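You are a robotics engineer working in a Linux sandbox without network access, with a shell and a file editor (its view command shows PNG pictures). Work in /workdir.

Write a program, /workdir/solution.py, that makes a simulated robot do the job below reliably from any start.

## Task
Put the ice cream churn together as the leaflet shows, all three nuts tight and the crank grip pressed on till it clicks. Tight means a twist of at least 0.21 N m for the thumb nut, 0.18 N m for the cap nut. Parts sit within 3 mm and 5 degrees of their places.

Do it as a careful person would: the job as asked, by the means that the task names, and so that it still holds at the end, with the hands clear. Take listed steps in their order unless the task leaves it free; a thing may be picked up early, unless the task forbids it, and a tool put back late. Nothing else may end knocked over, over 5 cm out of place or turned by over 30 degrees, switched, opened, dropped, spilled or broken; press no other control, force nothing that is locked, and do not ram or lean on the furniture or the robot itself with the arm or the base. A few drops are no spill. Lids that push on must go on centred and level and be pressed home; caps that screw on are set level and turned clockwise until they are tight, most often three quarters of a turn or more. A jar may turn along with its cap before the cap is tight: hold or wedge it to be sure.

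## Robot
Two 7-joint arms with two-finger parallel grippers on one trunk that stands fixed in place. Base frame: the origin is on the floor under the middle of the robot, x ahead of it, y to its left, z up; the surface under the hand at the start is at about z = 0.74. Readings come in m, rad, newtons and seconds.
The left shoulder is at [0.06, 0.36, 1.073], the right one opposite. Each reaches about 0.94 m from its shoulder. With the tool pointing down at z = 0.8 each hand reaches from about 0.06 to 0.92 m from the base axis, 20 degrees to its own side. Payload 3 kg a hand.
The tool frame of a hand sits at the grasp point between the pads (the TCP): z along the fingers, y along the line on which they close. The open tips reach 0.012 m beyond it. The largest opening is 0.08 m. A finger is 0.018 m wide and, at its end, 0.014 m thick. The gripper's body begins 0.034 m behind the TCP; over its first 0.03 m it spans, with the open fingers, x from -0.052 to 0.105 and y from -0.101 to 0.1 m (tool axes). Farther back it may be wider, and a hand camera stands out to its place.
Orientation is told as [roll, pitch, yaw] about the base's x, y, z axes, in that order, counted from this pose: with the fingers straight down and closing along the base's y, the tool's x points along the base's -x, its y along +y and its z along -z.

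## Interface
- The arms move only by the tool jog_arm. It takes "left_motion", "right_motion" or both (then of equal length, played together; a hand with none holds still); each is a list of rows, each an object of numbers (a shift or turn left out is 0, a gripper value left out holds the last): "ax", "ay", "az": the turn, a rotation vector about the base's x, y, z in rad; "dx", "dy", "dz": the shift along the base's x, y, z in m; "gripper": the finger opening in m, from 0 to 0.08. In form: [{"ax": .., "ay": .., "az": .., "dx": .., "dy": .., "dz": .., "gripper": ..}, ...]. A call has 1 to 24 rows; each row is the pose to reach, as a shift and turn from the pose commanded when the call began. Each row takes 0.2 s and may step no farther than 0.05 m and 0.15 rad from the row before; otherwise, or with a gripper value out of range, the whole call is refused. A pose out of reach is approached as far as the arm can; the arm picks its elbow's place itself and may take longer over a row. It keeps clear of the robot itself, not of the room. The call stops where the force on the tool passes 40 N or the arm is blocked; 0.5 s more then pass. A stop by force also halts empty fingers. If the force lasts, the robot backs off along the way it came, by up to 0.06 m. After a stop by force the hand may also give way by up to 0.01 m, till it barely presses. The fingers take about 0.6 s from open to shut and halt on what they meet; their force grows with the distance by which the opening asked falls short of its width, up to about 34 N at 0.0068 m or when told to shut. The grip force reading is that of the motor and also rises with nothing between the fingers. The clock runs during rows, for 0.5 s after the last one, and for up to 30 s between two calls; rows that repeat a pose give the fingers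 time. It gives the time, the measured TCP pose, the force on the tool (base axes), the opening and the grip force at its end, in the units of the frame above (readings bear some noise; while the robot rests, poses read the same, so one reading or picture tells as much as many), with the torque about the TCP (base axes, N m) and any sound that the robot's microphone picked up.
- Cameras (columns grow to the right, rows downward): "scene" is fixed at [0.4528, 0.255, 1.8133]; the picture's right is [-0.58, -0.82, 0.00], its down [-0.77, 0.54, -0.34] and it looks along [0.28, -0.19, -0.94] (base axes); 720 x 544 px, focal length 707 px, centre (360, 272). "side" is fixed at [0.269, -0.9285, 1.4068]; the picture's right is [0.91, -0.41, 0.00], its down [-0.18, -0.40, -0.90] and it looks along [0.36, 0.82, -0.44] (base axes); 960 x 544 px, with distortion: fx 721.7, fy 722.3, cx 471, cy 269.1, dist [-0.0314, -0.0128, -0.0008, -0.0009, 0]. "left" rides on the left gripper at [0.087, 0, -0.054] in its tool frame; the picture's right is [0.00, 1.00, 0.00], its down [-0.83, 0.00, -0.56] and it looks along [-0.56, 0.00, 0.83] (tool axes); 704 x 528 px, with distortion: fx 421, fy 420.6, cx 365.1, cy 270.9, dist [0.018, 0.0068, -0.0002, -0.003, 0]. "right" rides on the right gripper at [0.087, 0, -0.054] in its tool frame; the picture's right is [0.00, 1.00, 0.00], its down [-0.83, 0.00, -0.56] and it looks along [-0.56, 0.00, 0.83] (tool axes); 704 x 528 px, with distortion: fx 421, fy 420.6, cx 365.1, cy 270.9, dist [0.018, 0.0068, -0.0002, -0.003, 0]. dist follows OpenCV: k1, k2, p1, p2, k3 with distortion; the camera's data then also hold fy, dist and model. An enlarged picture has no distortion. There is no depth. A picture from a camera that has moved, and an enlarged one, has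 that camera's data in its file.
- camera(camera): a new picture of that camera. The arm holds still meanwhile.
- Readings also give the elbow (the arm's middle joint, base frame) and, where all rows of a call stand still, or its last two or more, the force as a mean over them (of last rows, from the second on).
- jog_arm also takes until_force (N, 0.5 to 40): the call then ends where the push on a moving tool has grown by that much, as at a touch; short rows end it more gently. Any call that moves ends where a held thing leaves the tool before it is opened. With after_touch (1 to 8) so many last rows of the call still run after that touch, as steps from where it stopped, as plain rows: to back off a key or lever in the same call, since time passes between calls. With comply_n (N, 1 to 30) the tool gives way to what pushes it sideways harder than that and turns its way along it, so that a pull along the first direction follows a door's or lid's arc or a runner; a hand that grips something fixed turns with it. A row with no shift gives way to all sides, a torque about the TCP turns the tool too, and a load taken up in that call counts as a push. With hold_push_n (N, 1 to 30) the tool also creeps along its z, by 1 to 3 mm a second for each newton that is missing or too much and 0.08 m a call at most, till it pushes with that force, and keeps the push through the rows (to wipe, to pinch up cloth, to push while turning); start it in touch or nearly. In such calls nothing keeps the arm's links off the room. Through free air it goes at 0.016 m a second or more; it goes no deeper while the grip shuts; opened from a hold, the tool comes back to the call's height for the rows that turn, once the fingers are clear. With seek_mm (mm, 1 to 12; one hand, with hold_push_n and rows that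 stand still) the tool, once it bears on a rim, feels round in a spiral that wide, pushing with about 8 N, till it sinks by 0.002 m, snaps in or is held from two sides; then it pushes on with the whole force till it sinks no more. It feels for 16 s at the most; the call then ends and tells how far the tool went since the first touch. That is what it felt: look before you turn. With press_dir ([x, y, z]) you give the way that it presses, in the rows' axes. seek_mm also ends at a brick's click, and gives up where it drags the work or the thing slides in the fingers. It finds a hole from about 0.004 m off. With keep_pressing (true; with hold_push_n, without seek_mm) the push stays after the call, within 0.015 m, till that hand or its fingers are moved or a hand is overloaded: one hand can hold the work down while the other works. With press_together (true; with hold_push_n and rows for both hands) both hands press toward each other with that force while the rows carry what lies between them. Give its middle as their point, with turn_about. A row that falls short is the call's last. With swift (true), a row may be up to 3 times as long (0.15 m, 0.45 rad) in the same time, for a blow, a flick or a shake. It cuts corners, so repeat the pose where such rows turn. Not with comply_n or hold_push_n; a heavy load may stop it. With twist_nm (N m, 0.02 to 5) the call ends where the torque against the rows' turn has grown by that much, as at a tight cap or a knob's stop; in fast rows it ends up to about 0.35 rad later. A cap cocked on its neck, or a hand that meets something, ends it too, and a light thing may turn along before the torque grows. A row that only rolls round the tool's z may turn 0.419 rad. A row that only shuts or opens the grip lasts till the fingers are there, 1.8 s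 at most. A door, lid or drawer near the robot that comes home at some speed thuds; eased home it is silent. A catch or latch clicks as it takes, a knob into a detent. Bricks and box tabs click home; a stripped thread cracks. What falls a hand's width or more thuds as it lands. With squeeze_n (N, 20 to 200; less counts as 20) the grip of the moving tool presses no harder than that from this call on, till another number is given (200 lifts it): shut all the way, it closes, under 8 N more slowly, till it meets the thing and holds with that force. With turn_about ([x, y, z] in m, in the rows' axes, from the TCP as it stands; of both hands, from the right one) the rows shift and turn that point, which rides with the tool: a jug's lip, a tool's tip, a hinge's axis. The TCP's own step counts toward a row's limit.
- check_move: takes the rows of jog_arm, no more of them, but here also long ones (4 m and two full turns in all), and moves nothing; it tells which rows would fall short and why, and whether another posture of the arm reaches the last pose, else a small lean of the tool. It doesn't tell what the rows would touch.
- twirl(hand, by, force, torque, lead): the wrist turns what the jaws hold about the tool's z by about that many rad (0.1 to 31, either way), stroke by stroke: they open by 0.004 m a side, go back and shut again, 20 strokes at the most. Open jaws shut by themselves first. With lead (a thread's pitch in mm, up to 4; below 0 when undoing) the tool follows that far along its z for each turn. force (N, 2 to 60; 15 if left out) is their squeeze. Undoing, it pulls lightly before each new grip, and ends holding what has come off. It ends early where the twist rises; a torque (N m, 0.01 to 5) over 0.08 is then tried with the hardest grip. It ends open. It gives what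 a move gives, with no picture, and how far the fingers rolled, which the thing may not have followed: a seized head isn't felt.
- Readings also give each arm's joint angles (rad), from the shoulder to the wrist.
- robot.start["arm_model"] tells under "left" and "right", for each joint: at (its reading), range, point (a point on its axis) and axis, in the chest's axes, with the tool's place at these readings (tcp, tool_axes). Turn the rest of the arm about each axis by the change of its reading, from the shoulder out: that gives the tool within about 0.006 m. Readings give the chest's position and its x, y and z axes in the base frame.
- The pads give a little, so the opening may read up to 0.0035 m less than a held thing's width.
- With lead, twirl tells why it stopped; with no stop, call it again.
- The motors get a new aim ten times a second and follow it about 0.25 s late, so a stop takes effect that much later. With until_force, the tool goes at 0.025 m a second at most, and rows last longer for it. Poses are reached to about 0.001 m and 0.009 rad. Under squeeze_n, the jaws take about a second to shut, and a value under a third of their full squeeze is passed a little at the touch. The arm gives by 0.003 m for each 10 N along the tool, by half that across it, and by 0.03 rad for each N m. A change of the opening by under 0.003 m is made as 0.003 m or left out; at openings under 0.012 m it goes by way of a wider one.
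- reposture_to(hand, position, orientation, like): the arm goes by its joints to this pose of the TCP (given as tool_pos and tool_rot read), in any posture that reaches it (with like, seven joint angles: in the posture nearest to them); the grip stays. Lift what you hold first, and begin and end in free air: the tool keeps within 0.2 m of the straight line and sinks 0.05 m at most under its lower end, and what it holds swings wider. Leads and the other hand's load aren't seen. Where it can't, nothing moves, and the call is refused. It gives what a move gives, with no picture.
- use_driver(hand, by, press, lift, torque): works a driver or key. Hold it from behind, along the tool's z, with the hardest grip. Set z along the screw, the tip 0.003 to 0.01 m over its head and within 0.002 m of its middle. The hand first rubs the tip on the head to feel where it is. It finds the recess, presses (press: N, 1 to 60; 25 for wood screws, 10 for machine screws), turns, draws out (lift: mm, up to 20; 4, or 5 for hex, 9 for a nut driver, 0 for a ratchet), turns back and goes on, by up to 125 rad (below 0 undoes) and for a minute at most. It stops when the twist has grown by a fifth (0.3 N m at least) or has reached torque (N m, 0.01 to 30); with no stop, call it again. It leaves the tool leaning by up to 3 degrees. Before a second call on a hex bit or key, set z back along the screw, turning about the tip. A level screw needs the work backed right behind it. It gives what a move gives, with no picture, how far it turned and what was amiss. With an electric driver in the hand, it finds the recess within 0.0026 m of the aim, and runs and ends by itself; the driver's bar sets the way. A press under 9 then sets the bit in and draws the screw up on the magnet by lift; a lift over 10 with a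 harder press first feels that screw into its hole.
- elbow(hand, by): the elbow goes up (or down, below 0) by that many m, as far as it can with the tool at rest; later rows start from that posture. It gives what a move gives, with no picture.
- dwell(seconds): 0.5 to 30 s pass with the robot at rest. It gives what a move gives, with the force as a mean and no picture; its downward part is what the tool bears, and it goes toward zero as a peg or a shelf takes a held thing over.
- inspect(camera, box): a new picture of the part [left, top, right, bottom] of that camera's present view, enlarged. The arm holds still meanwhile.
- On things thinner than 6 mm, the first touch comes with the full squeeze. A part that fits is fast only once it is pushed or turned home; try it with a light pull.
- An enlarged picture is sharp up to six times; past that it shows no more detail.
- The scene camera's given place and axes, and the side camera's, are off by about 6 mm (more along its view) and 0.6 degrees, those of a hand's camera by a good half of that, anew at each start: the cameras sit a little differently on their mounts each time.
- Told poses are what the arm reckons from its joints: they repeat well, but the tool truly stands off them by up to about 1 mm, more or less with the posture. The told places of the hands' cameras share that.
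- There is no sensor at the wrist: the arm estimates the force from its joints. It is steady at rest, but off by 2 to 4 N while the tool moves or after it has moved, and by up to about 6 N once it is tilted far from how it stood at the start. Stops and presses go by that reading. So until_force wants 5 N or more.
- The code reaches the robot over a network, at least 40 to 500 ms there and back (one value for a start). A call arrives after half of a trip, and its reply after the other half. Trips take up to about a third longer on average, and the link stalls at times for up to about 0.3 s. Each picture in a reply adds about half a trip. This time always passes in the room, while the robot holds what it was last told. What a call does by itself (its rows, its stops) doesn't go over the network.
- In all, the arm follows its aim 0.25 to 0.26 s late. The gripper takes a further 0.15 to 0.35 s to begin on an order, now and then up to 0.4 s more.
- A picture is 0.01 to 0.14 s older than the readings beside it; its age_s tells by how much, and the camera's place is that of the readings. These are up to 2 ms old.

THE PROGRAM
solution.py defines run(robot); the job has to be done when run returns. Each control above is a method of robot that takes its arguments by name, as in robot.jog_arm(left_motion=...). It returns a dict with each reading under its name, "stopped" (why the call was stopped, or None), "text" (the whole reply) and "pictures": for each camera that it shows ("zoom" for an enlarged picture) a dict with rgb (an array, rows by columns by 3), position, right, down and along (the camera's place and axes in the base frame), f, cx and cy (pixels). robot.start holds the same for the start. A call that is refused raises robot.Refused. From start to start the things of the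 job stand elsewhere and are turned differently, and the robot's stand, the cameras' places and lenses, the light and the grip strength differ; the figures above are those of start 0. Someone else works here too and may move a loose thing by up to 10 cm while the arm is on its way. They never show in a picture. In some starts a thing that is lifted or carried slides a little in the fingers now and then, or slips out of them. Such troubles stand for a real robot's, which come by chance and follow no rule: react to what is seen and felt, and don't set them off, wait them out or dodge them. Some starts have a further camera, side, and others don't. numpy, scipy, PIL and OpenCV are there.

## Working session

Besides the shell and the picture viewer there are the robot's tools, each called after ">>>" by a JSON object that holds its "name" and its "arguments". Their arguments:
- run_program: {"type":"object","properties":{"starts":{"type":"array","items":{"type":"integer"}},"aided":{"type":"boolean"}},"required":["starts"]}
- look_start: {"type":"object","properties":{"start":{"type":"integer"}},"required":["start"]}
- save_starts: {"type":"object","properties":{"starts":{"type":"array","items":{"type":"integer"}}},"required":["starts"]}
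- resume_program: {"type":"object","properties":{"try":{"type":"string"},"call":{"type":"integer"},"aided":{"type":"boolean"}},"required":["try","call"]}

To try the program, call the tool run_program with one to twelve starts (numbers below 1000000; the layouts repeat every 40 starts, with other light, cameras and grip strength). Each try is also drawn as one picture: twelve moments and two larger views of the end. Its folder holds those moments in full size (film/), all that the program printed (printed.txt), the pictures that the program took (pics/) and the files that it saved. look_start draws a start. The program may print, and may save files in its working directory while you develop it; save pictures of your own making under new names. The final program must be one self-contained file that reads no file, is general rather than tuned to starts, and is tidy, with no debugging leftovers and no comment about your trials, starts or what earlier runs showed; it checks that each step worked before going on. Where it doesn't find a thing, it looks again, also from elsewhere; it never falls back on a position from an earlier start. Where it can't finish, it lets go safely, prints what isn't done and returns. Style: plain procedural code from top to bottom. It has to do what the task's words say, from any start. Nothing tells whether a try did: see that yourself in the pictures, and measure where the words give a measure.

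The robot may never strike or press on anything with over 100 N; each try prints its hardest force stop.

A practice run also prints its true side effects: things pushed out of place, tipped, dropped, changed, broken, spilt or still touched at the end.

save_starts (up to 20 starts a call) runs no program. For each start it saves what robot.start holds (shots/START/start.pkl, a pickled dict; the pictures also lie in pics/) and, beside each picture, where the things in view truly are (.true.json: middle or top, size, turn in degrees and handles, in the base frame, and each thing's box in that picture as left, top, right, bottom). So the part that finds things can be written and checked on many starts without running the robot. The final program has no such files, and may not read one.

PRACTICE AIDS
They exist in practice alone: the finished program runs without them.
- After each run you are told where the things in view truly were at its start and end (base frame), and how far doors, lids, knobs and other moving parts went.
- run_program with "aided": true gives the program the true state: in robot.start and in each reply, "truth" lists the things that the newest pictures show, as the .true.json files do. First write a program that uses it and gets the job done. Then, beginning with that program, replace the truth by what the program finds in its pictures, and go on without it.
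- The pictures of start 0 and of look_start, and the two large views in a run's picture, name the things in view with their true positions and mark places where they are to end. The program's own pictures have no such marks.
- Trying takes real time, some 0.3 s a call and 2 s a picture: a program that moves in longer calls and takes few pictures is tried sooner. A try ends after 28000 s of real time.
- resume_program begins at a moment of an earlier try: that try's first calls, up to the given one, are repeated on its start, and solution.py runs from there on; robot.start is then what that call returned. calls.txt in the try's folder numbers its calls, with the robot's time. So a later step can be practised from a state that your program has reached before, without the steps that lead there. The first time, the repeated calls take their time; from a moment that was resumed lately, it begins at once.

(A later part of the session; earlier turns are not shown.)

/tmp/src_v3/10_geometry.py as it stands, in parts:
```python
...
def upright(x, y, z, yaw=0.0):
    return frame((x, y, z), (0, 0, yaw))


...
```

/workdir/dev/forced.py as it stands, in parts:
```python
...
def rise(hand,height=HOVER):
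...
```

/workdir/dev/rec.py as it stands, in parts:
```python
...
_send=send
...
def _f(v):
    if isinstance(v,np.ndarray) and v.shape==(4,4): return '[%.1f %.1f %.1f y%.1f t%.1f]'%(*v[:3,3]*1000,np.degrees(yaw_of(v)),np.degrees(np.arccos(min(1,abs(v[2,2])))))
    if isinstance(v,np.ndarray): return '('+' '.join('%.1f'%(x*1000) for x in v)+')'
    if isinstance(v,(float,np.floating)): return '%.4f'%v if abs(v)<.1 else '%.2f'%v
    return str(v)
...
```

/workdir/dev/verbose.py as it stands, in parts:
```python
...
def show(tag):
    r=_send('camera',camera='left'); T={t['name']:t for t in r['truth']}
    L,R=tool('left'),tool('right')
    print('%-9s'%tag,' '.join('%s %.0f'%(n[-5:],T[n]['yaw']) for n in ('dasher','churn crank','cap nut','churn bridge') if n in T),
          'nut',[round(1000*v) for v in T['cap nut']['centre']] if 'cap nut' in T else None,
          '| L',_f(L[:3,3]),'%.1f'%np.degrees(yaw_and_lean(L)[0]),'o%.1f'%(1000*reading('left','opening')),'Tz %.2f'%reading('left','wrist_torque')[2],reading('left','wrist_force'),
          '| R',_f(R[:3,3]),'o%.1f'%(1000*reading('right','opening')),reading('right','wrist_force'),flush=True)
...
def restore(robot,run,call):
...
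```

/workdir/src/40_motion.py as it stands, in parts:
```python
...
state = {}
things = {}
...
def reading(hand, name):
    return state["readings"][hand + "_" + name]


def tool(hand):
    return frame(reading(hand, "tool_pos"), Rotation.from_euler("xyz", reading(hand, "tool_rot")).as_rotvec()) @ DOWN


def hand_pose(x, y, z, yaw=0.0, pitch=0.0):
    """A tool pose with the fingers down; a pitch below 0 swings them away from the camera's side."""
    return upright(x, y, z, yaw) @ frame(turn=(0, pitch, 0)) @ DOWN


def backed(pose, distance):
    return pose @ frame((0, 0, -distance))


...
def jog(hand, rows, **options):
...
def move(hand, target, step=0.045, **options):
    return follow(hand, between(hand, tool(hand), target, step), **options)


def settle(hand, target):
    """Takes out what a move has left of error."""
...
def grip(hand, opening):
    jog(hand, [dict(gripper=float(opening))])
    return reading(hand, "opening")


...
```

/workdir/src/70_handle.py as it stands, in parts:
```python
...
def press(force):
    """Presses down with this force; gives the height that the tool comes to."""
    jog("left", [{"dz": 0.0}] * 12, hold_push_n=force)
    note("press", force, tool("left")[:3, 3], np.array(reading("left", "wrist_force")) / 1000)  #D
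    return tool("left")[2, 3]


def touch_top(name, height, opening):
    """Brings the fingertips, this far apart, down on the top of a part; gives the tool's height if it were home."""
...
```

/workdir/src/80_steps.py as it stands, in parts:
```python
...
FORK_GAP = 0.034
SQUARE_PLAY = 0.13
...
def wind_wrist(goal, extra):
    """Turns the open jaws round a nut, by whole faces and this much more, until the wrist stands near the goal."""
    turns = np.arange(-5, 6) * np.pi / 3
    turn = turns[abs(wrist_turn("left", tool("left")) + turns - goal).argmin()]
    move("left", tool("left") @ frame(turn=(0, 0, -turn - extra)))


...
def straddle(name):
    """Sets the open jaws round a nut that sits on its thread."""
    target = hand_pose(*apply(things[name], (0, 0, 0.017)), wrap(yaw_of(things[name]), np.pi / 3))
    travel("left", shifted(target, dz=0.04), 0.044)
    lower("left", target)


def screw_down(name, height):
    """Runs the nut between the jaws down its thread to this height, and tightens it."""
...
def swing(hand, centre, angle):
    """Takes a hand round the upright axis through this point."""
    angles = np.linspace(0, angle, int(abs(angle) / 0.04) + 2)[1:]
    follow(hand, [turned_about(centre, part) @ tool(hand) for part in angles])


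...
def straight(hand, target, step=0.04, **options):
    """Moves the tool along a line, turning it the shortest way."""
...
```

```bash
cd /workdir; grep -v '^ *$' runs/045_start55/printed.txt | cut -c1-250
```

```text
start     asher -84 crank -167 p nut -106 ridge -83 nut [728, 183, 911] | L (728.1 181.9 920.5) -32.4 o41.0 Tz 0.12 [-1.3, 3.0, -0.2] | R (670.4 161.7 890.1) o34.4 [-1.2, -2.1, -0.1]
L x1      asher -84 crank -167 p nut -106 ridge -83 nut [728, 183, 911] | L (728.2 182.3 920.3) -28.1 o41.0 Tz 0.20 [-1.1, 3.2, -1.2] | R (670.4 161.8 890.1) o34.4 [-1.1, -1.9, -0.1]
L x3      asher -84 crank -167 p nut -106 ridge -83 nut [728, 183, 911] | L (727.9 181.8 920.4) -32.7 o41.0 Tz 0.17 [-1.5, 2.3, -0.7] | R (670.4 161.7 890.1) o34.4 [-1.1, -1.9, -0.3]
L grip    asher -84 crank -167 p nut -106 ridge -83 nut [728, 182, 911] | L (728.1 181.9 920.7) -32.7 o25.9 Tz 0.12 [-0.7, 3.1, -0.2] | R (670.5 161.7 890.1) o34.4 [-1.1, -2.0, -0.2]
L x2      asher -86 crank -169 p nut -108 ridge -83 nut [728, 182, 911] | L (728.3 181.7 920.6) -34.5 o25.9 Tz 0.22 [0.2, 1.4, -0.4] | R (670.3 162.7 890.3) o34.9 [-1.3, 0.2, 0.3]
L x2      asher -87 crank -170 p nut -110 ridge -83 nut [729, 182, 911] | L (728.5 181.5 920.6) -36.6 o25.9 Tz 0.27 [-0.6, -0.2, 0.2] | R (670.4 163.0 890.3) o35.0 [-0.5, 1.6, 0.4]
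L x2      asher -87 crank -170 p nut -113 ridge -83 nut [729, 182, 911] | L (728.5 181.5 920.6) -39.1 o25.9 Tz 0.17 [-0.4, 0.5, 0.7] | R (670.2 163.1 890.3) o35.2 [-1.0, 1.6, 0.4]
L x2      asher -87 crank -170 p nut -115 ridge -83 nut [729, 182, 911] | L (728.3 181.6 920.6) -41.2 o25.9 Tz 0.22 [0.5, 0.9, 0.0] | R (670.0 163.3 890.3) o35.4 [-1.4, 2.0, 0.3]
L x2      asher -88 crank -170 p nut -117 ridge -83 nut [729, 182, 911] | L (728.4 181.5 920.6) -43.8 o25.9 Tz 0.25 [2.2, 1.5, -0.3] | R (670.0 163.5 890.3) o35.4 [-1.6, 1.9, 0.5]
L x2      asher -88 crank -171 p nut -119 ridge -83 nut [729, 182, 911] | L (728.7 181.1 920.5) -45.8 o25.9 Tz 0.26 [0.9, 1.0, 0.3] | R (670.0 163.7 890.4) o35.4 [-1.2, 2.4, 0.8]
L x2      asher -88 crank -171 p nut -122 ridge -83 nut [729, 182, 911] | L (728.7 181.1 920.5) -48.1 o25.9 Tz 0.32 [0.9, 0.0, 0.3] | R (670.0 163.8 890.4) o35.4 [-1.0, 2.5, 0.6]
L x2      asher -88 crank -171 p nut -124 ridge -83 nut [729, 182, 911] | L (728.5 181.3 920.5) -50.2 o25.9 Tz 0.44 [2.6, -0.6, -0.2] | R (669.8 163.9 890.3) o35.5 [-1.5, 2.9, 0.6]
L x2      asher -88 crank -171 p nut -126 ridge -83 nut [729, 182, 911] | L (728.6 181.1 920.5) -52.5 o25.9 Tz 0.37 [1.7, 1.1, -0.1] | R (669.9 163.8 890.4) o35.5 [-1.5, 2.5, 0.5]
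L x2      asher -89 crank -172 p nut -127 ridge -83 nut [729, 182, 911] | L (728.5 181.2 920.5) -54.8 o25.9 Tz 0.54 [1.4, 1.3, -0.5] | R (669.9 164.4 890.3) o35.7 [-0.8, 3.9, 0.2]
L grip    asher -83 crank -166 p nut -121 ridge -83 nut [728, 182, 911] | L (728.5 181.2 920.4) -55.3 o41.0 Tz 0.16 [0.7, 2.0, -1.4] | R (670.6 161.4 890.1) o34.4 [-1.1, -2.8, 0.5]
14 t1197 twist 0.17 0.54 0.16 steps=10 
0.37
R grip    asher -79 crank -161 p nut -116 ridge -83 nut [729, 182, 911] | L (728.5 181.2 920.5) -55.3 o41.0 Tz 0.16 [0.6, 2.2, -1.5] | R (670.5 161.5 890.2) o21.4 [-1.2, -2.7, 0.7]
L x8      asher -78 crank -161 p nut -116 ridge -83 nut [729, 182, 911] | L (728.6 181.9 920.4) -112.3 o41.0 Tz 0.15 [-1.1, 0.4, 0.5] | R (670.5 161.5 890.2) o21.4 [-1.4, -2.9, 1.1]
L grip    asher -79 crank -161 p nut -116 ridge -83 nut [729, 182, 911] | L (728.4 182.1 920.2) -112.1 o26.2 Tz 0.15 [-1.9, 1.0, 0.7] | R (670.6 161.5 890.2) o21.4 [-0.9, -2.6, 0.9]
L x20     asher -75 crank -158 p nut -51 ridge -83 nut [728, 183, 911] | L (729.5 183.1 920.7) 2.6 o26.2 Tz 0.12 [1.8, 4.3, 0.6] | R (670.0 160.2 890.0) o21.4 [-3.6, -6.0, 1.8]
R x4      asher -70 crank -153 p nut -51 ridge -83 nut [728, 183, 911] | L (729.5 182.8 920.7) 2.8 o26.2 Tz 0.27 [2.6, 3.1, 0.6] | R (672.5 154.3 890.2) o21.4 [-3.9, -3.0, -1.9]
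L push    asher -78 crank -161 p nut -93 ridge -83 nut [730, 182, 911] | L (728.8 175.8 912.7) -92.4 o26.9 Tz 0.85 [-1.2, -5.9, 29.7] | R (670.8 159.5 890.6) o21.8 [-2.0, 9.0, -1.1]
L push    asher -72 crank -155 p nut -87 ridge -83 nut [729, 184, 911] | L (728.3 179.0 913.1) -93.0 o26.4 Tz 0.35 [6.5, -4.0, 1.7] | R (671.4 156.1 890.6) o21.3 [-6.6, 0.9, -1.1]
L grip    asher -71 crank -154 p nut -86 ridge -83 nut [730, 184, 911] | L (729.0 178.3 912.8) -92.8 o41.4 Tz 0.21 [1.5, 1.9, 1.8] | R (672.4 154.5 890.9) o21.3 [-5.1, -2.2, -0.9]
R grip    asher -71 crank -154 p nut -86 ridge -83 nut [729, 183, 911] | L (729.1 178.3 912.8) -92.8 o41.4 Tz 0.21 [1.4, 1.9, 1.6] | R (672.4 154.4 891.2) o34.2 [-0.8, -1.4, -1.6]
```

```bash
cd /workdir; cat > dev/exp_55.py <<'EOF'
def centre_crank():
    opening = reading("left", "opening")
    grip("right", 0)
    wind_wrist(-0.8, 0.06)
    grip("left", 0)
    jog("left", [{"az": 0.125 * (index + 1)} for index in range(24)])
    swing("right", things["cap nut"][:3, 3], SQUARE_PLAY)
    grip("left", opening)
    touch_top("cap nut", 0.019, 0.02)
    jog("left", [{"az": 0.0}] * 12, hold_push_n=29)
    for _ in range(4):
        jog("left", [{"az": -0.15 * (index+1)} for index in range(7)], hold_push_n=29)
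    rise("left", 0.02)
    grip("left", opening)
    grip("right", FORK_GAP)
def run(robot):
    restore(robot,'044_start55',368)
    state['verbose']=True
    show('start')
    things['cap nut']=upright(*tool('left')[:2,3],.901)
    centre_crank()
    straddle("cap nut")
    screw_down("cap nut",.161)
    print(' '*2500)
EOF
dev/mk dev/verbose.py dev/exp_55.py
```

```text
1910 solution.py
```

>>> {"name": "resume_program", "arguments": {"try": "044_start55", "call": 368, "aided": true}}

```text
start 55: the program ran to its end; ended at 1273 s after 103 calls; force stops 0; side effects: none; picture: runs/046_start55/film.png
truly, at the start (base frame, m): churn tub middle [0.71, 0.166, 0.821], turned -87.0 degrees; churn canister middle [0.675, 0.349, 0.79], turned -83.0 degrees; dasher middle [0.84, 0.364, 0.82], turned -91.0 degrees; canister lid middle [0.668, 0.509, 0.753], turned -56.0 degrees; churn bridge middle [0.678, -0.008, 0.746], turned -10.0 degrees; churn crank middle [0.811, -0.124, 0.758], turned -62.0 degrees; thumb nut middle [0.585, -0.11, 0.747], turned -116.0 degrees; thumb nut middle [0.61, -0.181, 0.747], turned -82.0 degrees; cap nut middle [0.686, -0.119, 0.75], turned -117.0 degrees; crank grip middle [0.699, -0.219, 0.763], turned -81.0 degrees
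truly, at the end (base frame, m): churn tub middle [0.73, 0.182, 0.821], turned -83.0 degrees; churn canister middle [0.73, 0.183, 0.804], turned -77.0 degrees; canister lid middle [0.73, 0.183, 0.859], turned -125.0 degrees; churn bridge middle [0.73, 0.183, 0.882], turned -83.0 degrees; churn crank middle [0.704, 0.173, 0.908], turned -159.0 degrees; thumb nut middle [0.742, 0.087, 0.895], turned 158.0 degrees; thumb nut middle [0.718, 0.277, 0.895], turned -162.0 degrees; cap nut middle [0.729, 0.182, 0.911], turned -120.0 degrees; crank grip middle [0.699, -0.219, 0.763], turned -81.0 degrees; dasher stand middle [0.84, 0.364, 0.751], turned -91.0 degrees; churn leaflet middle [1.0, 0.029, 0.873], turned -92.0 degrees
```

```bash
cd /workdir; grep -v '^ *$' runs/046_start55/printed.txt | cut -c1-250 | sed 's/asher//; s/ridge -8.//; s/p nut/n/'
```

```text
start     crank -167 n -106  nut [728, 183, 911] | L (728.1 181.9 920.5) -32.4 o41.0 Tz 0.12 [-1.3, 3.0, -0.2] | R (670.4 161.7 890.1) o34.4 [-1.2, -2.1, -0.1]
R grip    crank -161 n -100  nut [729, 182, 911] | L (728.1 181.9 920.5) -32.4 o41.0 Tz 0.11 [-1.2, 3.0, -0.4] | R (670.4 161.7 890.2) o21.4 [-1.1, -2.2, -0.1]
L x8      crank -161 n -100  nut [729, 182, 911] | L (728.1 181.9 920.7) -89.1 o41.0 Tz 0.10 [0.0, 0.5, 1.7] | R (670.4 161.7 890.2) o21.4 [-1.0, -2.0, -0.2]
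L grip    crank -161 n -100  nut [729, 182, 911] | L (728.0 181.9 920.8) -89.2 o25.9 Tz 0.12 [0.2, 0.5, 1.9] | R (670.3 161.7 890.1) o21.4 [-1.5, -2.2, 0.0]
L x24     crank -160 n 68  nut [729, 182, 912] | L (728.6 182.9 920.9) 83.1 o25.8 Tz 0.16 [1.6, 5.1, 2.0] | R (670.3 160.9 889.9) o21.4 [-2.4, -3.4, -0.8]
R x4      crank -153 n 68  nut [729, 182, 912] | L (728.6 182.7 920.9) 83.1 o25.8 Tz 0.19 [1.8, 4.8, 2.2] | R (673.3 154.3 889.8) o21.4 [-3.2, -1.8, -0.2]
L grip    crank -153 n 68  nut [729, 182, 912] | L (728.2 181.6 920.3) 82.6 o40.8 Tz 0.23 [-0.3, 1.8, 0.9] | R (673.8 154.5 889.9) o21.4 [-1.8, -0.4, -0.6]
L x3      crank -153 n 68  nut [730, 183, 912] | L (728.1 181.7 946.6) 82.6 o40.8 Tz -0.01 [-0.7, 1.3, -2.6] | R (673.8 154.5 889.8) o21.4 [-1.8, -0.5, -0.6]
L x1      crank -153 n 68  nut [730, 183, 912] | L (728.0 181.5 947.7) 82.6 o40.8 Tz 0.00 [-0.3, 2.0, -2.0] | R (673.8 154.4 889.8) o21.4 [-1.8, -0.6, -0.7]
L grip    crank -153 n 68  nut [730, 183, 912] | L (728.0 181.5 947.5) 82.6 o19.8 Tz 0.02 [-0.2, 2.2, -1.9] | R (673.8 154.5 889.8) o21.4 [-1.8, -0.5, -0.7]
L x1      crank -153 n 68  nut [730, 183, 912] | L (728.2 182.4 946.2) 82.6 o19.8 Tz 0.14 [-0.2, 1.8, -1.0] | R (673.8 154.4 889.8) o21.4 [-1.7, -0.4, -0.6]
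L x1      crank -153 n 68  nut [730, 183, 912] | L (728.2 182.2 947.5) 82.6 o19.8 Tz 0.18 [-0.6, 1.7, -1.8] | R (673.8 154.5 889.9) o21.4 [-1.7, -0.5, -0.5]
L x14     crank -153 n 68  nut [730, 183, 912] | L (728.8 181.4 932.7) 82.6 o19.8 Tz 0.42 [-1.3, 1.5, 1.1] | R (673.8 154.4 889.9) o21.4 [-1.7, -0.6, -0.5]
L x4      crank -153 n 68  nut [730, 184, 911] | L (728.7 181.9 932.3) 82.6 o19.8 Tz 0.35 [-1.4, 1.4, 9.4] | R (673.6 154.5 889.8) o21.4 [-1.3, -0.3, -0.6]
L push    crank -154 n 68  nut [730, 183, 911] | L (729.9 181.0 931.7) 82.6 o20.6 Tz 0.36 [-5.2, 2.1, 29.2] | R (673.8 154.5 890.3) o21.4 [0.6, -0.4, -0.7]
L push    crank -154 n 5  nut [731, 183, 911] | L (729.0 181.6 931.3) 22.7 o21.0 Tz 0.21 [-7.5, 2.4, 29.8] | R (674.0 154.7 890.4) o21.4 [1.0, -0.4, -1.1]
L push    crank -154 n -47  nut [730, 182, 911] | L (729.7 181.8 930.5) -37.5 o22.4 Tz 0.25 [-1.8, 1.6, 28.0] | R (673.1 154.5 890.2) o21.4 [-1.8, -1.5, -1.2]
L push    crank -154 n -59  nut [731, 183, 911] | L (729.3 178.9 929.9) -97.3 o23.8 Tz 0.53 [-2.4, -1.4, 29.6] | R (673.7 155.4 890.6) o21.4 [-0.5, 2.0, -1.2]
L push    crank -155 n -64  nut [731, 183, 911] | L (727.0 181.2 929.7) -157.3 o24.3 Tz 0.42 [-10.2, 4.1, 28.6] | R (673.7 155.6 890.7) o21.4 [-0.5, 2.1, -1.2]
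L x2      crank -154 n -63  nut [730, 183, 911] | L (727.0 182.0 933.9) -157.7 o19.8 Tz 0.00 [0.8, 2.8, -0.8] | R (673.4 154.8 890.6) o21.4 [-2.7, -1.1, 1.9]
L grip    crank -154 n -63  nut [730, 183, 911] | L (726.9 182.0 933.9) -157.7 o41.0 Tz -0.01 [0.9, 2.7, -0.9] | R (673.4 154.8 890.6) o21.4 [-2.8, -1.2, 1.9]
R grip    crank -154 n -63  nut [728, 183, 911] | L (727.0 182.0 933.8) -157.7 o41.0 Tz 0.00 [0.8, 2.6, -1.0] | R (673.7 154.6 889.7) o34.4 [-1.5, -2.1, -0.5]
L x20     crank -154 n -63  nut [728, 183, 911] | L (728.2 181.2 957.8) -16.0 o44.0 Tz -0.04 [0.9, 2.2, -0.2] | R (673.9 154.7 889.6) o34.4 [-1.8, -1.3, -1.2]
L x5      crank -154 n -63  nut [728, 183, 911] | L (729.3 182.0 957.8) -0.4 o44.0 Tz -0.08 [0.9, 2.1, 1.5] | R (673.9 154.7 889.6) o34.4 [-1.8, -1.3, -1.2]
L x10     crank -154 n -63  nut [728, 183, 911] | L (728.1 181.6 918.1) 0.1 o44.0 Tz 0.27 [0.1, 0.1, 1.6] | R (673.8 154.7 889.7) o34.4 [-1.8, -1.3, -1.4]
  [stop] 25 the twist at the wrist rose to the torque asked for
L twirl   crank -159 n -104  nut [728, 183, 911] | L (729.6 181.4 918.1) -4.6 o41.1 Tz 0.09 [1.4, 2.6, 0.0] | R (673.9 154.7 889.6) o34.4 [-0.7, -0.3, -2.2]
25 t1245 twirl can (729.6 181.4 918.1) the twist at the wrist rose to the torque asked for 
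L x1      crank -159 n -104  nut [728, 183, 911] | L (729.6 181.6 917.9) 0.1 o41.1 Tz 0.09 [1.3, 2.6, 1.2] | R (673.9 154.7 889.6) o34.4 [-0.6, -0.2, -2.3]
L x3      crank -159 n -104  nut [728, 183, 911] | L (729.7 181.6 918.1) -4.6 o41.1 Tz 0.20 [1.6, 3.2, 1.1] | R (673.9 154.7 889.7) o34.4 [-0.6, -0.3, -2.2]
L grip    crank -159 n -104  nut [728, 182, 911] | L (729.8 181.8 918.1) -4.6 o26.2 Tz 0.17 [1.6, 3.7, 1.1] | R (673.9 154.7 889.6) o34.4 [-0.7, -0.3, -2.3]
L x2      crank -161 n -106  nut [729, 182, 911] | L (729.9 181.6 918.1) -6.6 o26.2 Tz 0.35 [1.8, 4.0, 0.9] | R (673.6 155.3 889.5) o34.9 [-0.9, 2.1, -2.5]
L x2      crank -163 n -108  nut [729, 182, 911] | L (730.2 181.5 918.1) -8.9 o26.2 Tz 0.33 [2.4, 2.3, 0.4] | R (673.2 156.4 889.6) o35.4 [-1.5, 4.1, -2.2]
L x2      crank -163 n -109  nut [729, 182, 911] | L (729.9 181.5 918.1) -10.9 o26.2 Tz 0.38 [3.0, 0.3, 0.2] | R (673.0 156.8 889.6) o35.4 [-1.7, 4.6, -1.9]
L x2      crank -164 n -110  nut [729, 182, 911] | L (729.8 181.4 918.1) -13.2 o26.2 Tz 0.31 [1.8, 1.1, 0.3] | R (672.9 156.8 889.6) o35.4 [-1.6, 3.7, -1.3]
L x2      crank -164 n -111  nut [729, 182, 911] | L (729.6 181.4 918.1) -15.7 o26.4 Tz 0.36 [0.9, 1.5, 1.1] | R (673.0 156.7 889.7) o35.4 [-1.5, 4.0, -1.5]
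L x2      crank -164 n -112  nut [729, 182, 911] | L (729.5 181.4 918.1) -18.1 o26.6 Tz 0.34 [0.5, 1.4, 0.2] | R (673.0 156.9 889.7) o35.4 [-1.5, 4.3, -1.3]
L x2      crank -164 n -112  nut [729, 182, 911] | L (729.5 181.3 918.1) -20.3 o26.6 Tz 0.43 [0.7, 1.2, -0.1] | R (673.0 156.8 889.7) o35.4 [-1.6, 4.3, -1.3]
L x2      crank -164 n -113  nut [729, 182, 911] | L (729.5 181.3 918.1) -22.7 o26.6 Tz 0.38 [0.0, 1.1, 0.6] | R (673.0 156.6 889.7) o35.4 [-1.6, 3.8, -1.2]
L x2      crank -163 n -113  nut [729, 182, 911] | L (729.5 181.3 918.1) -24.7 o26.6 Tz 0.41 [0.0, 1.1, 0.6] | R (673.0 156.4 889.7) o35.4 [-1.8, 3.4, -1.2]
L x2      crank -163 n -113  nut [729, 182, 911] | L (729.4 181.2 918.1) -27.1 o26.6 Tz 0.41 [0.3, 2.3, 0.0] | R (673.0 156.2 889.7) o35.2 [-1.8, 3.0, -1.1]
L x2      crank -163 n -113  nut [729, 182, 911] | L (729.4 181.2 918.1) -29.3 o26.4 Tz 0.36 [0.0, 1.8, -0.6] | R (673.0 156.0 889.7) o35.2 [-2.0, 2.6, -0.9]
L x2      crank -163 n -113  nut [729, 182, 911] | L (729.4 181.2 918.1) -31.6 o26.2 Tz 0.22 [0.6, 0.9, 0.2] | R (673.0 155.9 889.8) o35.0 [-2.0, 2.0, -0.8]
L x2      crank -162 n -112  nut [730, 182, 911] | L (729.4 181.4 918.1) -34.1 o25.9 Tz 0.14 [1.0, 1.1, 0.1] | R (673.4 155.1 889.8) o34.9 [-1.9, 1.5, -0.1]
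L x2      crank -162 n -113  nut [730, 182, 911] | L (729.3 181.5 918.1) -36.3 o25.9 Tz 0.21 [1.3, 1.5, 0.4] | R (673.5 155.6 889.8) o35.0 [-1.7, 2.4, -0.6]
L x2      crank -163 n -115  nut [730, 182, 911] | L (729.3 181.5 918.1) -38.3 o25.9 Tz 0.27 [1.4, 1.3, 1.0] | R (673.2 156.1 889.5) o35.4 [-1.5, 3.7, -0.9]
L x2      crank -164 n -116  nut [730, 182, 911] | L (729.2 181.6 918.1) -40.7 o25.9 Tz 0.40 [0.4, 1.2, 0.6] | R (673.1 156.6 889.5) o35.5 [-1.6, 4.2, -1.3]
L x2      crank -164 n -118  nut [730, 182, 911] | L (729.1 181.6 918.1) -42.8 o25.9 Tz 0.36 [1.0, 0.9, 0.4] | R (673.0 157.0 889.8) o35.5 [-1.6, 4.6, -1.2]
L x2      crank -165 n -120  nut [730, 182, 911] | L (729.1 181.6 918.1) -45.5 o25.9 Tz 0.43 [0.9, 0.3, 1.1] | R (672.9 157.0 889.8) o35.5 [-1.8, 4.9, -1.5]
L x2      crank -165 n -122  nut [730, 182, 911] | L (729.1 181.6 918.1) -47.6 o25.9 Tz 0.42 [1.2, 0.6, 1.0] | R (672.9 157.2 889.8) o35.5 [-2.2, 4.9, -1.4]
L x2      crank -165 n -124  nut [730, 182, 911] | L (728.9 181.4 918.1) -49.9 o25.9 Tz 0.52 [0.2, 0.7, 1.2] | R (672.8 157.4 889.8) o35.7 [-2.0, 5.2, -1.4]
L x2      crank -165 n -126  nut [730, 182, 911] | L (728.9 181.4 918.1) -52.1 o25.9 Tz 0.54 [0.1, 0.3, 1.0] | R (672.8 157.5 889.8) o35.7 [-2.0, 5.4, -1.5]
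L grip    crank -159 n -120  nut [729, 182, 911] | L (728.9 181.5 918.2) -52.6 o41.0 Tz 0.22 [0.4, 1.2, 1.6] | R (673.9 154.5 889.4) o34.4 [-1.7, -1.9, -2.0]
50 t1273 twist 0.20 0.54 0.22 steps=21 
```

```bash
cd /workdir; ls runs | awk -F_ '$1>=28 && $1<=42' | tr '\n' ' '; for r in 030 031 032 033 034; do echo "--- $r"; grep -v '^ *$' runs/${r}_*/printed.txt | cut -c1-130 | head -28; done
```

```text
028_start43 029_start43 030_start43 031_start43 032_start43 033_start43 034_start43 035_start43 036_start43 037_start43 038_start43 039_start48 040_start48 041_start48 042_start48 --- 030
fork shut  crank y-161 ap nut y46 Tz 0.03 hand -40.9 z 0.9206 F [0.3, -3.8, 1.4]
free  crank y-161 ap nut y46 Tz 0.01 hand -37.8 z 0.9209 F [-1.0, -1.5, 0.0]
gripped  crank y-161 ap nut y46 Tz 0.07 hand -37.8 z 0.9206 F [0.5, -0.3, 0.0]
ccw 0  crank y-160 ap nut y47 Tz -0.11 hand -31.3 z 0.9208 F [-0.8, -2.2, 0.9]
ccw 1  crank y-160 ap nut y52 Tz -0.27 hand -24.7 z 0.9210 F [-0.8, 2.2, -0.1]
ccw 2  crank y-160 ap nut y59 Tz -0.26 hand -17.5 z 0.9210 F [0.9, 0.7, 0.2]
ccw 3  crank y-159 ap nut y66 Tz -0.18 hand -10.7 z 0.9210 F [1.8, 0.8, 0.2]
ccw 4  crank y-160 ap nut y73 Tz -0.06 hand -3.9 z 0.9211 F [-1.9, 1.6, 0.4]
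ccw 5  crank y-160 ap nut y80 Tz 0.04 hand 3.3 z 0.9211 F [1.0, 0.8, 0.7]
ccw 6  crank y-160 ap nut y87 Tz 0.10 hand 10.2 z 0.9208 F [0.8, 1.4, 1.4]
ccw 7  crank y-160 ap nut y93 Tz -0.04 hand 17.0 z 0.9209 F [0.9, 1.3, 0.2]
ccw 8  crank y-160 ap nut y100 Tz -0.11 hand 23.9 z 0.9209 F [0.9, 0.2, 1.2]
cw 0  crank y-161 ap nut y97 Tz 0.13 hand 20.9 z 0.9209 F [2.8, 0.7, 0.5]
cw 1  crank y-161 ap nut y94 Tz 0.18 hand 17.4 z 0.9209 F [0.0, -1.4, -1.4]
press  crank y-161 ap nut y94 Tz 0.08 hand 17.2 z 0.9204 F [-7.5, 0.8, 25.4]
cw pressed 0  crank y-162 ap nut y87 Tz 0.30 hand 10.6 z 0.9204 F [-5.8, 2.4, 26.6]
cw pressed 1  crank y-162 ap nut y80 Tz 0.29 hand 3.8 z 0.9204 F [-6.7, 2.9, 23.7]
cw pressed 2  crank y-163 ap nut y74 Tz 0.50 hand -3.0 z 0.9203 F [-3.8, 2.0, 25.7]
open  crank y-161 ap nut y75 Tz 0.08 hand -2.8 z 0.9205 F [0.7, -0.7, 0.1]
--- 031
fork shut  crank y-161 ap nut y46 Tz 0.03 hand -40.9 z 0.9206 F [0.3, -3.8, 1.4]
gripped  crank y-161 ap nut y46 Tz 0.02 hand -37.9 z 0.9202 F [2.1, -2.6, 0.1]
ccw .48  crank y-159 ap nut y65 Tz -0.28 hand -10.8 z 0.9204 F [4.5, 0.2, -0.3]
ccw .66  crank y-159 ap nut y75 Tz -0.19 hand -0.3 z 0.9204 F [4.0, -1.9, 1.3]
ccw .9  crank y-159 ap nut y89 Tz -0.05 hand 13.6 z 0.9205 F [3.4, 1.4, 1.4]
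cw  crank y-160 ap nut y86 Tz 0.02 hand 10.7 z 0.9205 F [2.6, 0.8, 2.2]
cw  crank y-160 ap nut y82 Tz 0.19 hand 7.1 z 0.9206 F [2.5, 0.4, 1.6]
pressed  crank y-161 ap nut y56 Tz 0.26 hand -20.1 z 0.9201 F [-0.6, -0.3, 26.7]
cw 0  crank y-161 ap nut y54 Tz 0.27 hand -22.5 z 0.9199 F [-0.9, -0.5, 26.2]
cw 1  crank y-161 ap nut y51 Tz 0.25 hand -24.7 z 0.9199 F [-1.0, -0.1, 25.1]
cw 2  crank y-161 ap nut y49 Tz 0.37 hand -27.0 z 0.9199 F [-2.8, 0.6, 26.9]
open  crank y-161 ap nut y49 Tz 0.13 hand -27.1 z 0.9200 F [1.1, -0.5, 2.5]
up  crank y-161 ap nut y49 Tz -0.06 hand -27.6 z 1.0041 F [-2.0, -1.4, -1.0]
--- 032
fork shut  crank y-161 ap nut y46 Tz 0.03 hand -40.9 z 0.9206 F [0.3, -3.8, 1.4]
gripped  crank y-161 ap nut y46 Tz 0.05 hand -38.0 z 0.9207 F [2.0, -0.8, -0.4]
ccw .48  crank y-160 ap nut y65 Tz -0.23 hand -10.9 z 0.9210 F [0.2, 2.1, 0.2]
ccw .66  crank y-160 ap nut y75 Tz -0.19 hand -0.4 z 0.9211 F [-0.1, -1.8, 1.6]
ccw .9  crank y-160 ap nut y89 Tz 0.00 hand 13.6 z 0.9211 F [-0.4, 0.2, 1.3]
cw  crank y-160 ap nut y85 Tz 0.04 hand 10.1 z 0.9211 F [-0.9, 0.1, 2.2]
cw  crank y-160 ap nut y82 Tz 0.15 hand 6.8 z 0.9211 F [0.6, -0.5, 1.3]
pressed  crank y-162 ap nut y55 Tz 0.29 hand -20.4 z 0.9205 F [-8.2, 1.9, 25.9]
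cw 0  crank y-162 ap nut y53 Tz 0.28 hand -22.5 z 0.9205 F [-8.0, 1.0, 25.9]
cw 1  crank y-162 ap nut y51 Tz 0.31 hand -24.9 z 0.9205 F [-7.6, 1.8, 26.1]
cw 2  crank y-162 ap nut y49 Tz 0.35 hand -27.1 z 0.9205 F [-7.4, 3.0, 25.4]
cw 3  crank y-162 ap nut y47 Tz 0.36 hand -29.5 z 0.9205 F [-8.2, 2.3, 24.8]
cw 4  crank y-162 ap nut y45 Tz 0.40 hand -31.7 z 0.9204 F [-8.1, 1.7, 24.4]
open  crank y-161 ap nut y46 Tz 0.14 hand -31.7 z 0.9206 F [-0.4, -1.5, 0.6]
up  crank y-161 ap nut y46 Tz 0.05 hand -32.5 z 1.0053 F [0.0, -1.4, 0.2]
low dasher y-79  crank y-161 ap nut y46 Tz 0.25 hand 0.0 z 0.9199 F [-0.2, -1.6, 1.5]
[('churn tub', -90.0), ('churn canister', -158.0), ('dasher', -79.0), ('canister lid', 173.0), ('churn bridge', -90.0), ('churn cr
parked dasher y-79  crank y-161 ap nut y46 Tz -0.04 hand 0.2 z 1.0299 F [-0.5, -2.7, 0.7]
--- 033
fork shut  crank y-161 ap nut y46 Tz 0.03 hand -40.9 z 0.9206 F [0.3, -3.8, 1.4]
gripped  crank y-161 ap nut y46 Tz -0.02 hand -37.8 z 0.9206 F [0.6, 0.6, 0.3]
ccw .9  crank y-161 ap nut y88 Tz 0.10 hand -90.1 z 0.9299 F [-0.8, -0.4, -0.2]
    []
ccw 1.8  crank y-160 ap nut y139 Tz 0.10 hand -89.6 z 0.9303 F [-1.0, -0.4, -2.1]
    []
back to 1.2  crank y-161 ap nut y103 Tz 0.16 hand -90.1 z 0.9297 F [-0.7, -1.7, 0.9]
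    []
back to .6  crank y-162 ap nut y75 Tz 0.07 hand -89.9 z 0.9315 F [-0.3, -1.7, -2.0]
    []
back to .3  crank y-163 ap nut y71 Tz 0.14 hand -89.6 z 0.9303 F [-1.7, 0.2, -1.1]
    []
--- 034
fork shut  crank y-161 ap nut y46 Tz 0.03 hand -40.9 z 0.9206 F [0.3, -3.8, 1.4]
gripped  crank y-161 ap nut y46 Tz -0.02 hand -37.8 z 0.9206 F [0.6, 0.6, 0.3]
ccw .9  crank y-161 ap nut y88 Tz 0.31 hand -0.1 z 0.9510 F [-1.6, -0.6, 0.0]
ccw 1.8 dasher y-62  crank y-160 ap nut y141 Tz 0.23 hand -0.0 z 0.9505 F [-0.7, -2.3, 1.2]
back to 1.2  crank y-160 ap nut y104 Tz 0.20 hand -0.1 z 0.9508 F [0.2, -2.0, 0.4]
back to .6  crank y-161 ap nut y75 Tz 0.25 hand -0.3 z 0.9489 F [-1.1, -1.5, -0.1]
back to .3 dasher y-78  crank y-161 ap nut y59 Tz 0.20 hand 0.0 z 0.9513 F [-0.2, -0.7, -0.9]
```

```bash
cd /workdir; for r in 028 029 035 036 037; do echo "--- $r"; grep -v '^ *$' runs/${r}_*/printed.txt | cut -c1-110 | grep -E 'dasher|press' | head -14; awk '/^def show/{f=1} f' runs/${r}_*/solution.py | tail -n +5 | cut -c1-170 | head -24; done
```

```text
--- 028
start dasher y-84 z0.7580 churn crank y-166 z0.8890 cap nut y41 z0.9010 churn tub y-90 z0.7400 Tz 0.04 hand ya
fork shut dasher y-78 z0.7580 churn crank y-161 z0.8890 cap nut y46 z0.9010 churn tub y-90 z0.7400 Tz 0.03 han
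free dasher y-78 z0.7580 churn crank y-161 z0.8890 cap nut y46 z0.9010 churn tub y-90 z0.7400 Tz 0.03 hand yaw
gripped dasher y-78 z0.7580 churn crank y-161 z0.8890 cap nut y46 z0.9010 churn tub y-90 z0.7400 Tz 0.03 hand 
ccw 0 dasher y-78 z0.7580 churn crank y-161 z0.8890 cap nut y47 z0.9010 churn tub y-90 z0.7400 Tz -0.08 hand y
ccw 1 dasher y-78 z0.7580 churn crank y-161 z0.8890 cap nut y48 z0.9010 churn tub y-90 z0.7400 Tz -0.09 hand y
ccw 2 dasher y-78 z0.7580 churn crank y-160 z0.8890 cap nut y48 z0.9010 churn tub y-90 z0.7400 Tz -0.18 hand y
ccw 3 dasher y-78 z0.7580 churn crank y-160 z0.8890 cap nut y49 z0.9010 churn tub y-90 z0.7400 Tz -0.18 hand y
ccw 4 dasher y-78 z0.7580 churn crank y-160 z0.8890 cap nut y49 z0.9010 churn tub y-90 z0.7400 Tz -0.12 hand y
ccw 5 dasher y-78 z0.7580 churn crank y-160 z0.8890 cap nut y49 z0.9010 churn tub y-90 z0.7400 Tz -0.17 hand y
ccw 6 dasher y-78 z0.7580 churn crank y-160 z0.8890 cap nut y50 z0.9010 churn tub y-90 z0.7400 Tz -0.18 hand y
ccw 7 dasher y-78 z0.7580 churn crank y-160 z0.8890 cap nut y50 z0.9010 churn tub y-90 z0.7400 Tz -0.10 hand y
ccw 8 dasher y-78 z0.7580 churn crank y-160 z0.8890 cap nut y51 z0.9010 churn tub y-90 z0.7400 Tz -0.02 hand y
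open dasher y-78 z0.7580 churn crank y-161 z0.8890 cap nut y50 z0.9010 churn tub y-90 z0.7400 Tz 0.02 hand yaw
    print(tag,' '.join('%s y%.0f z%.4f'%(n,T[n]['yaw'],T[n]['foot_top_z'][0]) for n in ('dasher','churn crank','cap nut','churn tub') if n in T),
          'Tz %.2f'%reading('left','wrist_torque')[2],'hand yaw %.1f'%np.degrees(yaw_and_lean(tool('left'))[0]),'op',reading('left','opening'),reading('right','opening'),
def run(robot):
    state.update({"robot": robot, "readings": robot.start, "heard":"", "held":{}})
    show('start')
    opening=reading('left','opening')
    grip('right',0); show('fork shut')
    jog("left", [{"az": 0.02}, {"az": 0.02}]); show('free')
    jog("left", [{"gripper": 0.0}], squeeze_n=200); show('gripped')
    for i in range(9):
        jog("left", [{"az": 0.02}] * 2); show('ccw %d'%i)
    grip('left',opening); show('open')
    grip('right',0.034); show('fork open')
    print(' '*1500)
--- 029
press  crank y-161 z0.8890 ap nut y77 z0.9000 nister y-158 z0.7540 Tz 0.14 hand 0.8 z 0.9207 F [-2.8, -0.4, 24
cw pressed 0  crank y-161 z0.8890 ap nut y74 z0.9000 nister y-158 z0.7540 Tz 0.16 hand -2.2 z 0.9207 F [-1.6, 
cw pressed 1  crank y-161 z0.8890 ap nut y71 z0.9000 nister y-158 z0.7540 Tz 0.20 hand -5.5 z 0.9207 F [-3.4, 
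cw pressed 2  crank y-161 z0.8890 ap nut y68 z0.9000 nister y-158 z0.7540 Tz 0.19 hand -9.0 z 0.9206 F [-2.7, 
cw pressed 3  crank y-161 z0.8890 ap nut y64 z0.9000 nister y-158 z0.7540 Tz 0.31 hand -12.4 z 0.9206 F [-3.1,
cw pressed 4  crank y-161 z0.8890 ap nut y61 z0.9000 nister y-158 z0.7540 Tz 0.22 hand -15.9 z 0.9206 F [-3.1,
cw pressed 5  crank y-162 z0.8890 ap nut y57 z0.9000 nister y-158 z0.7540 Tz 0.26 hand -19.2 z 0.9206 F [-2.3,
cw pressed 6  crank y-162 z0.8890 ap nut y54 z0.9000 nister y-158 z0.7540 Tz 0.25 hand -22.7 z 0.9206 F [-2.9,
cw pressed 7  crank y-162 z0.8890 ap nut y51 z0.9000 nister y-158 z0.7540 Tz 0.27 hand -26.0 z 0.9203 F [-2.9,
cw pressed 8  crank y-162 z0.8890 ap nut y47 z0.9000 nister y-158 z0.7540 Tz 0.32 hand -29.4 z 0.9203 F [-2.1,
cw pressed 9  crank y-162 z0.8890 ap nut y44 z0.9000 nister y-158 z0.7540 Tz 0.35 hand -33.1 z 0.9202 F [-4.0,
cw pressed 10  crank y-162 z0.8890 ap nut y40 z0.9000 nister y-158 z0.7540 Tz 0.40 hand -36.4 z 0.9202 F [-1.6
def run(robot):
    state.update({"robot": robot, "readings": robot.start, "heard":"", "held":{}})
    opening=reading('left','opening')
    grip('right',0); show('fork shut')
    jog("left", [{"az": 0.03}, {"az": 0.06}]); show('free')
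    jog("left", [{"gripper": 0.0}], squeeze_n=200); show('gripped')
    for i in range(10):
        jog("left", [{"az": 0.08}] * 2); show('ccw %d'%i)
    for i in range(2):
        jog("left", [{"az": -0.06}] * 2); show('cw %d'%i)
    jog("left", [{"az": 0.0}] * 10, hold_push_n=25, keep_pressing=True); show('press')
    for i in range(14):
        jog("left", [{"az": -0.06}] * 2, hold_push_n=25, keep_pressing=True); show('cw pressed %d'%i)
        if reading('left','wrist_torque')[2]>0.36: break
    grip('left',opening); show('open')
    print(' '*1500)
--- 035
pressed .4 dasher y-74  crank y-161 ap nut y101 Tz 0.25 hand 0.5 z 0.9504 F [0.6, -1.3, 0.6]
pressed .4 dasher y-74  crank y-161 ap nut y101 Tz 0.19 hand -0.1 z 0.9201 F [-1.3, -1.9, 0.5]
pressed .4 dasher y-74  crank y-161 ap nut y101 Tz 0.29 hand -0.4 z 0.9204 F [-1.9, -3.5, -0.8]
pressed .8  crank y-161 ap nut y82 Tz 0.33 hand -0.0 z 0.9508 F [-0.5, -2.1, -0.9]
pressed .8 dasher y-75  crank y-161 ap nut y82 Tz 0.19 hand 0.1 z 0.9205 F [-2.5, -0.4, 0.9]
pressed .8 dasher y-75  crank y-161 ap nut y82 Tz 0.32 hand -0.2 z 0.9192 F [-0.1, -3.4, 1.0]
pressed 1.2  crank y-161 ap nut y60 Tz 0.27 hand -0.1 z 0.9513 F [0.4, -0.6, 2.0]
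pressed 1.2 dasher y-75  crank y-161 ap nut y60 Tz 0.33 hand -0.2 z 0.9189 F [-1.9, -3.1, 0.8]
pressed 1.2 dasher y-75  crank y-161 ap nut y60 Tz 0.31 hand 0.3 z 0.9203 F [0.3, -4.2, -0.9]
pressed 1.5 dasher y-75  crank y-161 ap nut y44 Tz 0.22 hand -0.0 z 0.9495 F [0.0, -2.0, -0.1]
pressed 1.5 dasher y-75  crank y-161 ap nut y44 Tz 0.28 hand 0.1 z 0.9193 F [1.5, -1.9, 0.7]
pressed 1.5 dasher y-75  crank y-161 ap nut y44 Tz 0.23 hand -0.0 z 0.9210 F [0.3, -2.2, -0.1]
def peek(tag,opening):
    grip('left',opening); here=tool('left'); rise('left',0.09); up=tool('left'); fork=tool('right')
    grip('right',0.048); straight('right',backed(fork,0.2),0.02)
    move('left',hand_pose(0.66,0.18,1.0,0,0)); move('left',hand_pose(0.63,0.18,0.95,0,-0.5)); show(tag)
    for y in (0.16,0.2):
        move('left',hand_pose(0.63,y,0.92,0,-0.5)); show(tag)
    move('left',hand_pose(0.66,0.18,1.0,0,0)); move('left',up); straight('right',backed(fork,0.03),0.02); straight('right',fork,0.004); grip('right',0)
    move('left',here,0.01); settle('left',here)
    jog("left", [{"gripper": 0.0}], squeeze_n=200)
def run(robot):
    state.update({"robot": robot, "readings": robot.start, "heard":"", "held":{}})
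    opening=reading('left','opening')
    grip('right',0); show('fork shut')
    jog("left", [{"az": 0.03}, {"az": 0.06}])
    jog("left", [{"gripper": 0.0}], squeeze_n=200); show('gripped')
    for force in (29,):
        jog("left", [{"az": 0.1*i} for i in range(1,16)]); show('ccw 1.5')
        jog("left", [{"az": 0.0}] * 10+[{"az": -0.1*i} for i in range(1,5)], hold_push_n=force); peek('pressed .4',opening)
        jog("left", [{"az": 0.0}] * 10+[{"az": -0.1*i} for i in range(1,5)], hold_push_n=force); peek('pressed .8',opening)
        jog("left", [{"az": 0.0}] * 10+[{"az": -0.1*i} for i in range(1,5)], hold_push_n=force); peek('pressed 1.2',opening)
        jog("left", [{"az": 0.0}] * 10+[{"az": -0.1*i} for i in range(1,4)], hold_push_n=force); peek('pressed 1.5',opening)
    grip('left',opening)
    print(' '*1500)
--- 036
low dasher y-86  crank y-169 ap nut y33 Tz 0.18 hand 0.0 z 0.9204 F [0.6, -0.8, -0.1] [-0.6, 1.7, 0.5]
def run(robot):
    state.update({"robot": robot, "readings": robot.start, "heard":"", "held":{}})
    things['cap nut']=upright(*tool('left')[:2,3],.901)
    centre_crank(); show('centred')
    print(twist()); show('twisted')
    rise('left',0.1); state['forked']=True; unfork(); show('up')
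    move('left',hand_pose(0.62,0.18,0.92,0,-0.5)); show('low')
    move('left',hand_pose(0.47,0.42,1.03)); show('parked')
    print(' '*1500)
--- 037
low dasher y-66  crank y-154 ap nut y79 Tz 0.28 hand 0.5 z 0.9198 F [1.6, -1.7, 0.5] [-0.3, 0.5, -0.2]
def run(robot):
    state.update({"robot": robot, "readings": robot.start, "heard":"", "held":{}})
    things['cap nut']=upright(*tool('left')[:2,3],.901)
    centre_crank(); show('centred')
    print(twist()); show('twisted')
    rise('left',0.1); state['forked']=True; unfork(); show('up')
    move('left',hand_pose(0.62,0.18,0.92,0,-0.5)); show('low')
    move('left',hand_pose(0.47,0.42,1.03)); show('parked')
    print(' '*1500)
```

```bash
cd /workdir; cat >> dev/verbose.py <<'EOF'
def peek(tag):
    grip('left',0.042); here=tool('left'); rise('left',0.09); up=tool('left'); fork=tool('right'); o=reading('right','opening')
    grip('right',0.048); straight('right',backed(fork,0.2),0.03)
    x,y=things['cap nut'][:2,3]
    move('left',hand_pose(x-.09,y+.03,1.0,0,0))
    for dy in (.03,.05,.01):
        move('left',hand_pose(x-.125,y+dy,0.92,0,-0.5)); r=_send('camera',camera='left'); T={t['name']:t for t in r['truth']}
        if 'dasher' in T: break
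    print('PEEK',tag,'offset',(T['dasher']['yaw']-T['churn crank']['yaw'])%180 if 'dasher' in T else None,'crank',T['churn crank']['yaw'],'nut-crank',(T['cap nut']['yaw']-T['churn crank']['yaw'])%360,T['cap nut']['centre'],flush=True)
    move('left',hand_pose(x-.09,y+.03,1.0,0,0)); move('left',up); straight('right',backed(fork,0.03),0.03); straight('right',fork,0.006); grip('right',o if o>.03 else 0)
    move('left',here,0.02); settle('left',here)
EOF
cat > dev/exp_55.py <<'EOF'
def centre_crank(dome):
    opening = reading("left", "opening")
    grip("right", 0)
    wind_wrist(-0.8, 0.06)
    grip("left", 0)
    jog("left", [{"az": 0.125 * (index + 1)} for index in range(24)])
    swing("right", things["cap nut"][:3, 3], SQUARE_PLAY)
    peek('loose')
    touch_top("cap nut", 0.019, dome)
    jog("left", [{"az": 0.0}] * 12, hold_push_n=29)
    jog("left", [{"az": -0.17 * (index+1)} for index in range(24)], hold_push_n=29)
    rise("left", 0.035)
    peek('pressed')
    grip("right", FORK_GAP)
def run(robot):
    restore(robot,'044_start55',368)
    things['cap nut']=upright(*tool('left')[:2,3],.901)
    centre_crank(0.02)
    straddle("cap nut")
    screw_down("cap nut",.161)
    peek('tight')
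    print(' '*2500)
EOF
dev/mk dev/verbose.py dev/exp_55.py
```

```text
1919 solution.py
```

>>> {"name": "resume_program", "arguments": {"try": "044_start55", "call": 368, "aided": true}}

```text
start 55: the program ran to its end; ended at 1314 s after 74 calls; force stops 1, the hardest at 40 N; side effects: none; picture: runs/047_start55/film.png
truly, at the start (base frame, m): churn tub middle [0.71, 0.166, 0.821], turned -87.0 degrees; churn canister middle [0.675, 0.349, 0.79], turned -83.0 degrees; dasher middle [0.84, 0.364, 0.82], turned -91.0 degrees; canister lid middle [0.668, 0.509, 0.753], turned -56.0 degrees; churn bridge middle [0.678, -0.008, 0.746], turned -10.0 degrees; churn crank middle [0.811, -0.124, 0.758], turned -62.0 degrees; thumb nut middle [0.585, -0.11, 0.747], turned -116.0 degrees; thumb nut middle [0.61, -0.181, 0.747], turned -82.0 degrees; cap nut middle [0.686, -0.119, 0.75], turned -117.0 degrees; crank grip middle [0.699, -0.219, 0.763], turned -81.0 degrees
truly, at the end (base frame, m): churn tub middle [0.73, 0.182, 0.821], turned -83.0 degrees; churn canister middle [0.73, 0.183, 0.804], turned -77.0 degrees; dasher middle [0.73, 0.183, 0.834], turned -69.0 degrees; canister lid middle [0.73, 0.183, 0.859], turned -125.0 degrees; churn bridge middle [0.73, 0.183, 0.882], turned -83.0 degrees; churn crank middle [0.704, 0.174, 0.908], turned -159.0 degrees; thumb nut middle [0.742, 0.087, 0.895], turned 158.0 degrees; thumb nut middle [0.718, 0.278, 0.895], turned -162.0 degrees; cap nut middle [0.729, 0.183, 0.911], turned -106.0 degrees; crank grip middle [0.699, -0.219, 0.763], turned -81.0 degrees; dasher stand middle [0.84, 0.364, 0.751], turned -91.0 degrees; churn leaflet middle [1.0, 0.029, 0.873], turned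 -92.0 degrees
```

```bash
cd /workdir; grep -v '^ *$' runs/047_start55/printed.txt | cut -c1-250
```

```text
PEEK loose offset 90.0 crank -153.0 nut-crank 222.0 [0.728, 0.183, 0.912]
  [stop] 28 stopped in row 24 (left hand): the force on the tool passed its limit at 40 N (the readings are from after the stop); the commanded pose is now the measured one
PEEK pressed offset 89.0 crank -154.0 nut-crank 93.0 [0.729, 0.183, 0.911]
  [stop] 46 the twist at the wrist rose to the torque asked for
46 t1286 twirl cap nut (729.5 181.9 917.9) the twist at the wrist rose to the torque asked for 
54 t1294 twist 0.21 0.62 0.29 steps=4 
PEEK tight offset 90.0 crank -160.0 nut-crank 53.0 [0.729, 0.183, 0.911]
```

```bash
cd /workdir; cat > dev/exp_55.py <<'EOF'
def centre_crank(dome,force):
    opening = reading("left", "opening")
    grip("right", 0)
    wind_wrist(-0.8, 0.06)
    grip("left", 0)
    jog("left", [{"az": 0.125 * (index + 1)} for index in range(22)])
    swing("right", things["cap nut"][:3, 3], SQUARE_PLAY)
    grip("left",opening)
    touch_top("cap nut", 0.0205, dome)
    press(force)
    for _ in range(3):
        jog("left", [{"az": -0.15 * (index+1)} for index in range(7)], hold_push_n=force)
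        print('  ',_f(tool('left')[:3,3]),reading('left','opening'),reading('left','wrist_force'))
    rise("left", 0.035)
    swing("right", things["cap nut"][:3, 3], -SQUARE_PLAY)
    peek('pressed %s %s'%(dome,force))
    grip("right", FORK_GAP)
def run(robot):
    restore(robot,'044_start55',368)
    things['cap nut']=upright(*tool('left')[:2,3],.901)
    for dome,force in ((.016,24),(.016,16)):
        centre_crank(dome,force)
        straddle("cap nut")
        screw_down("cap nut",.161)
        peek('tight')
    print(' '*2500)
EOF
dev/mk dev/verbose.py dev/exp_55.py
```

```text
1923 solution.py
```

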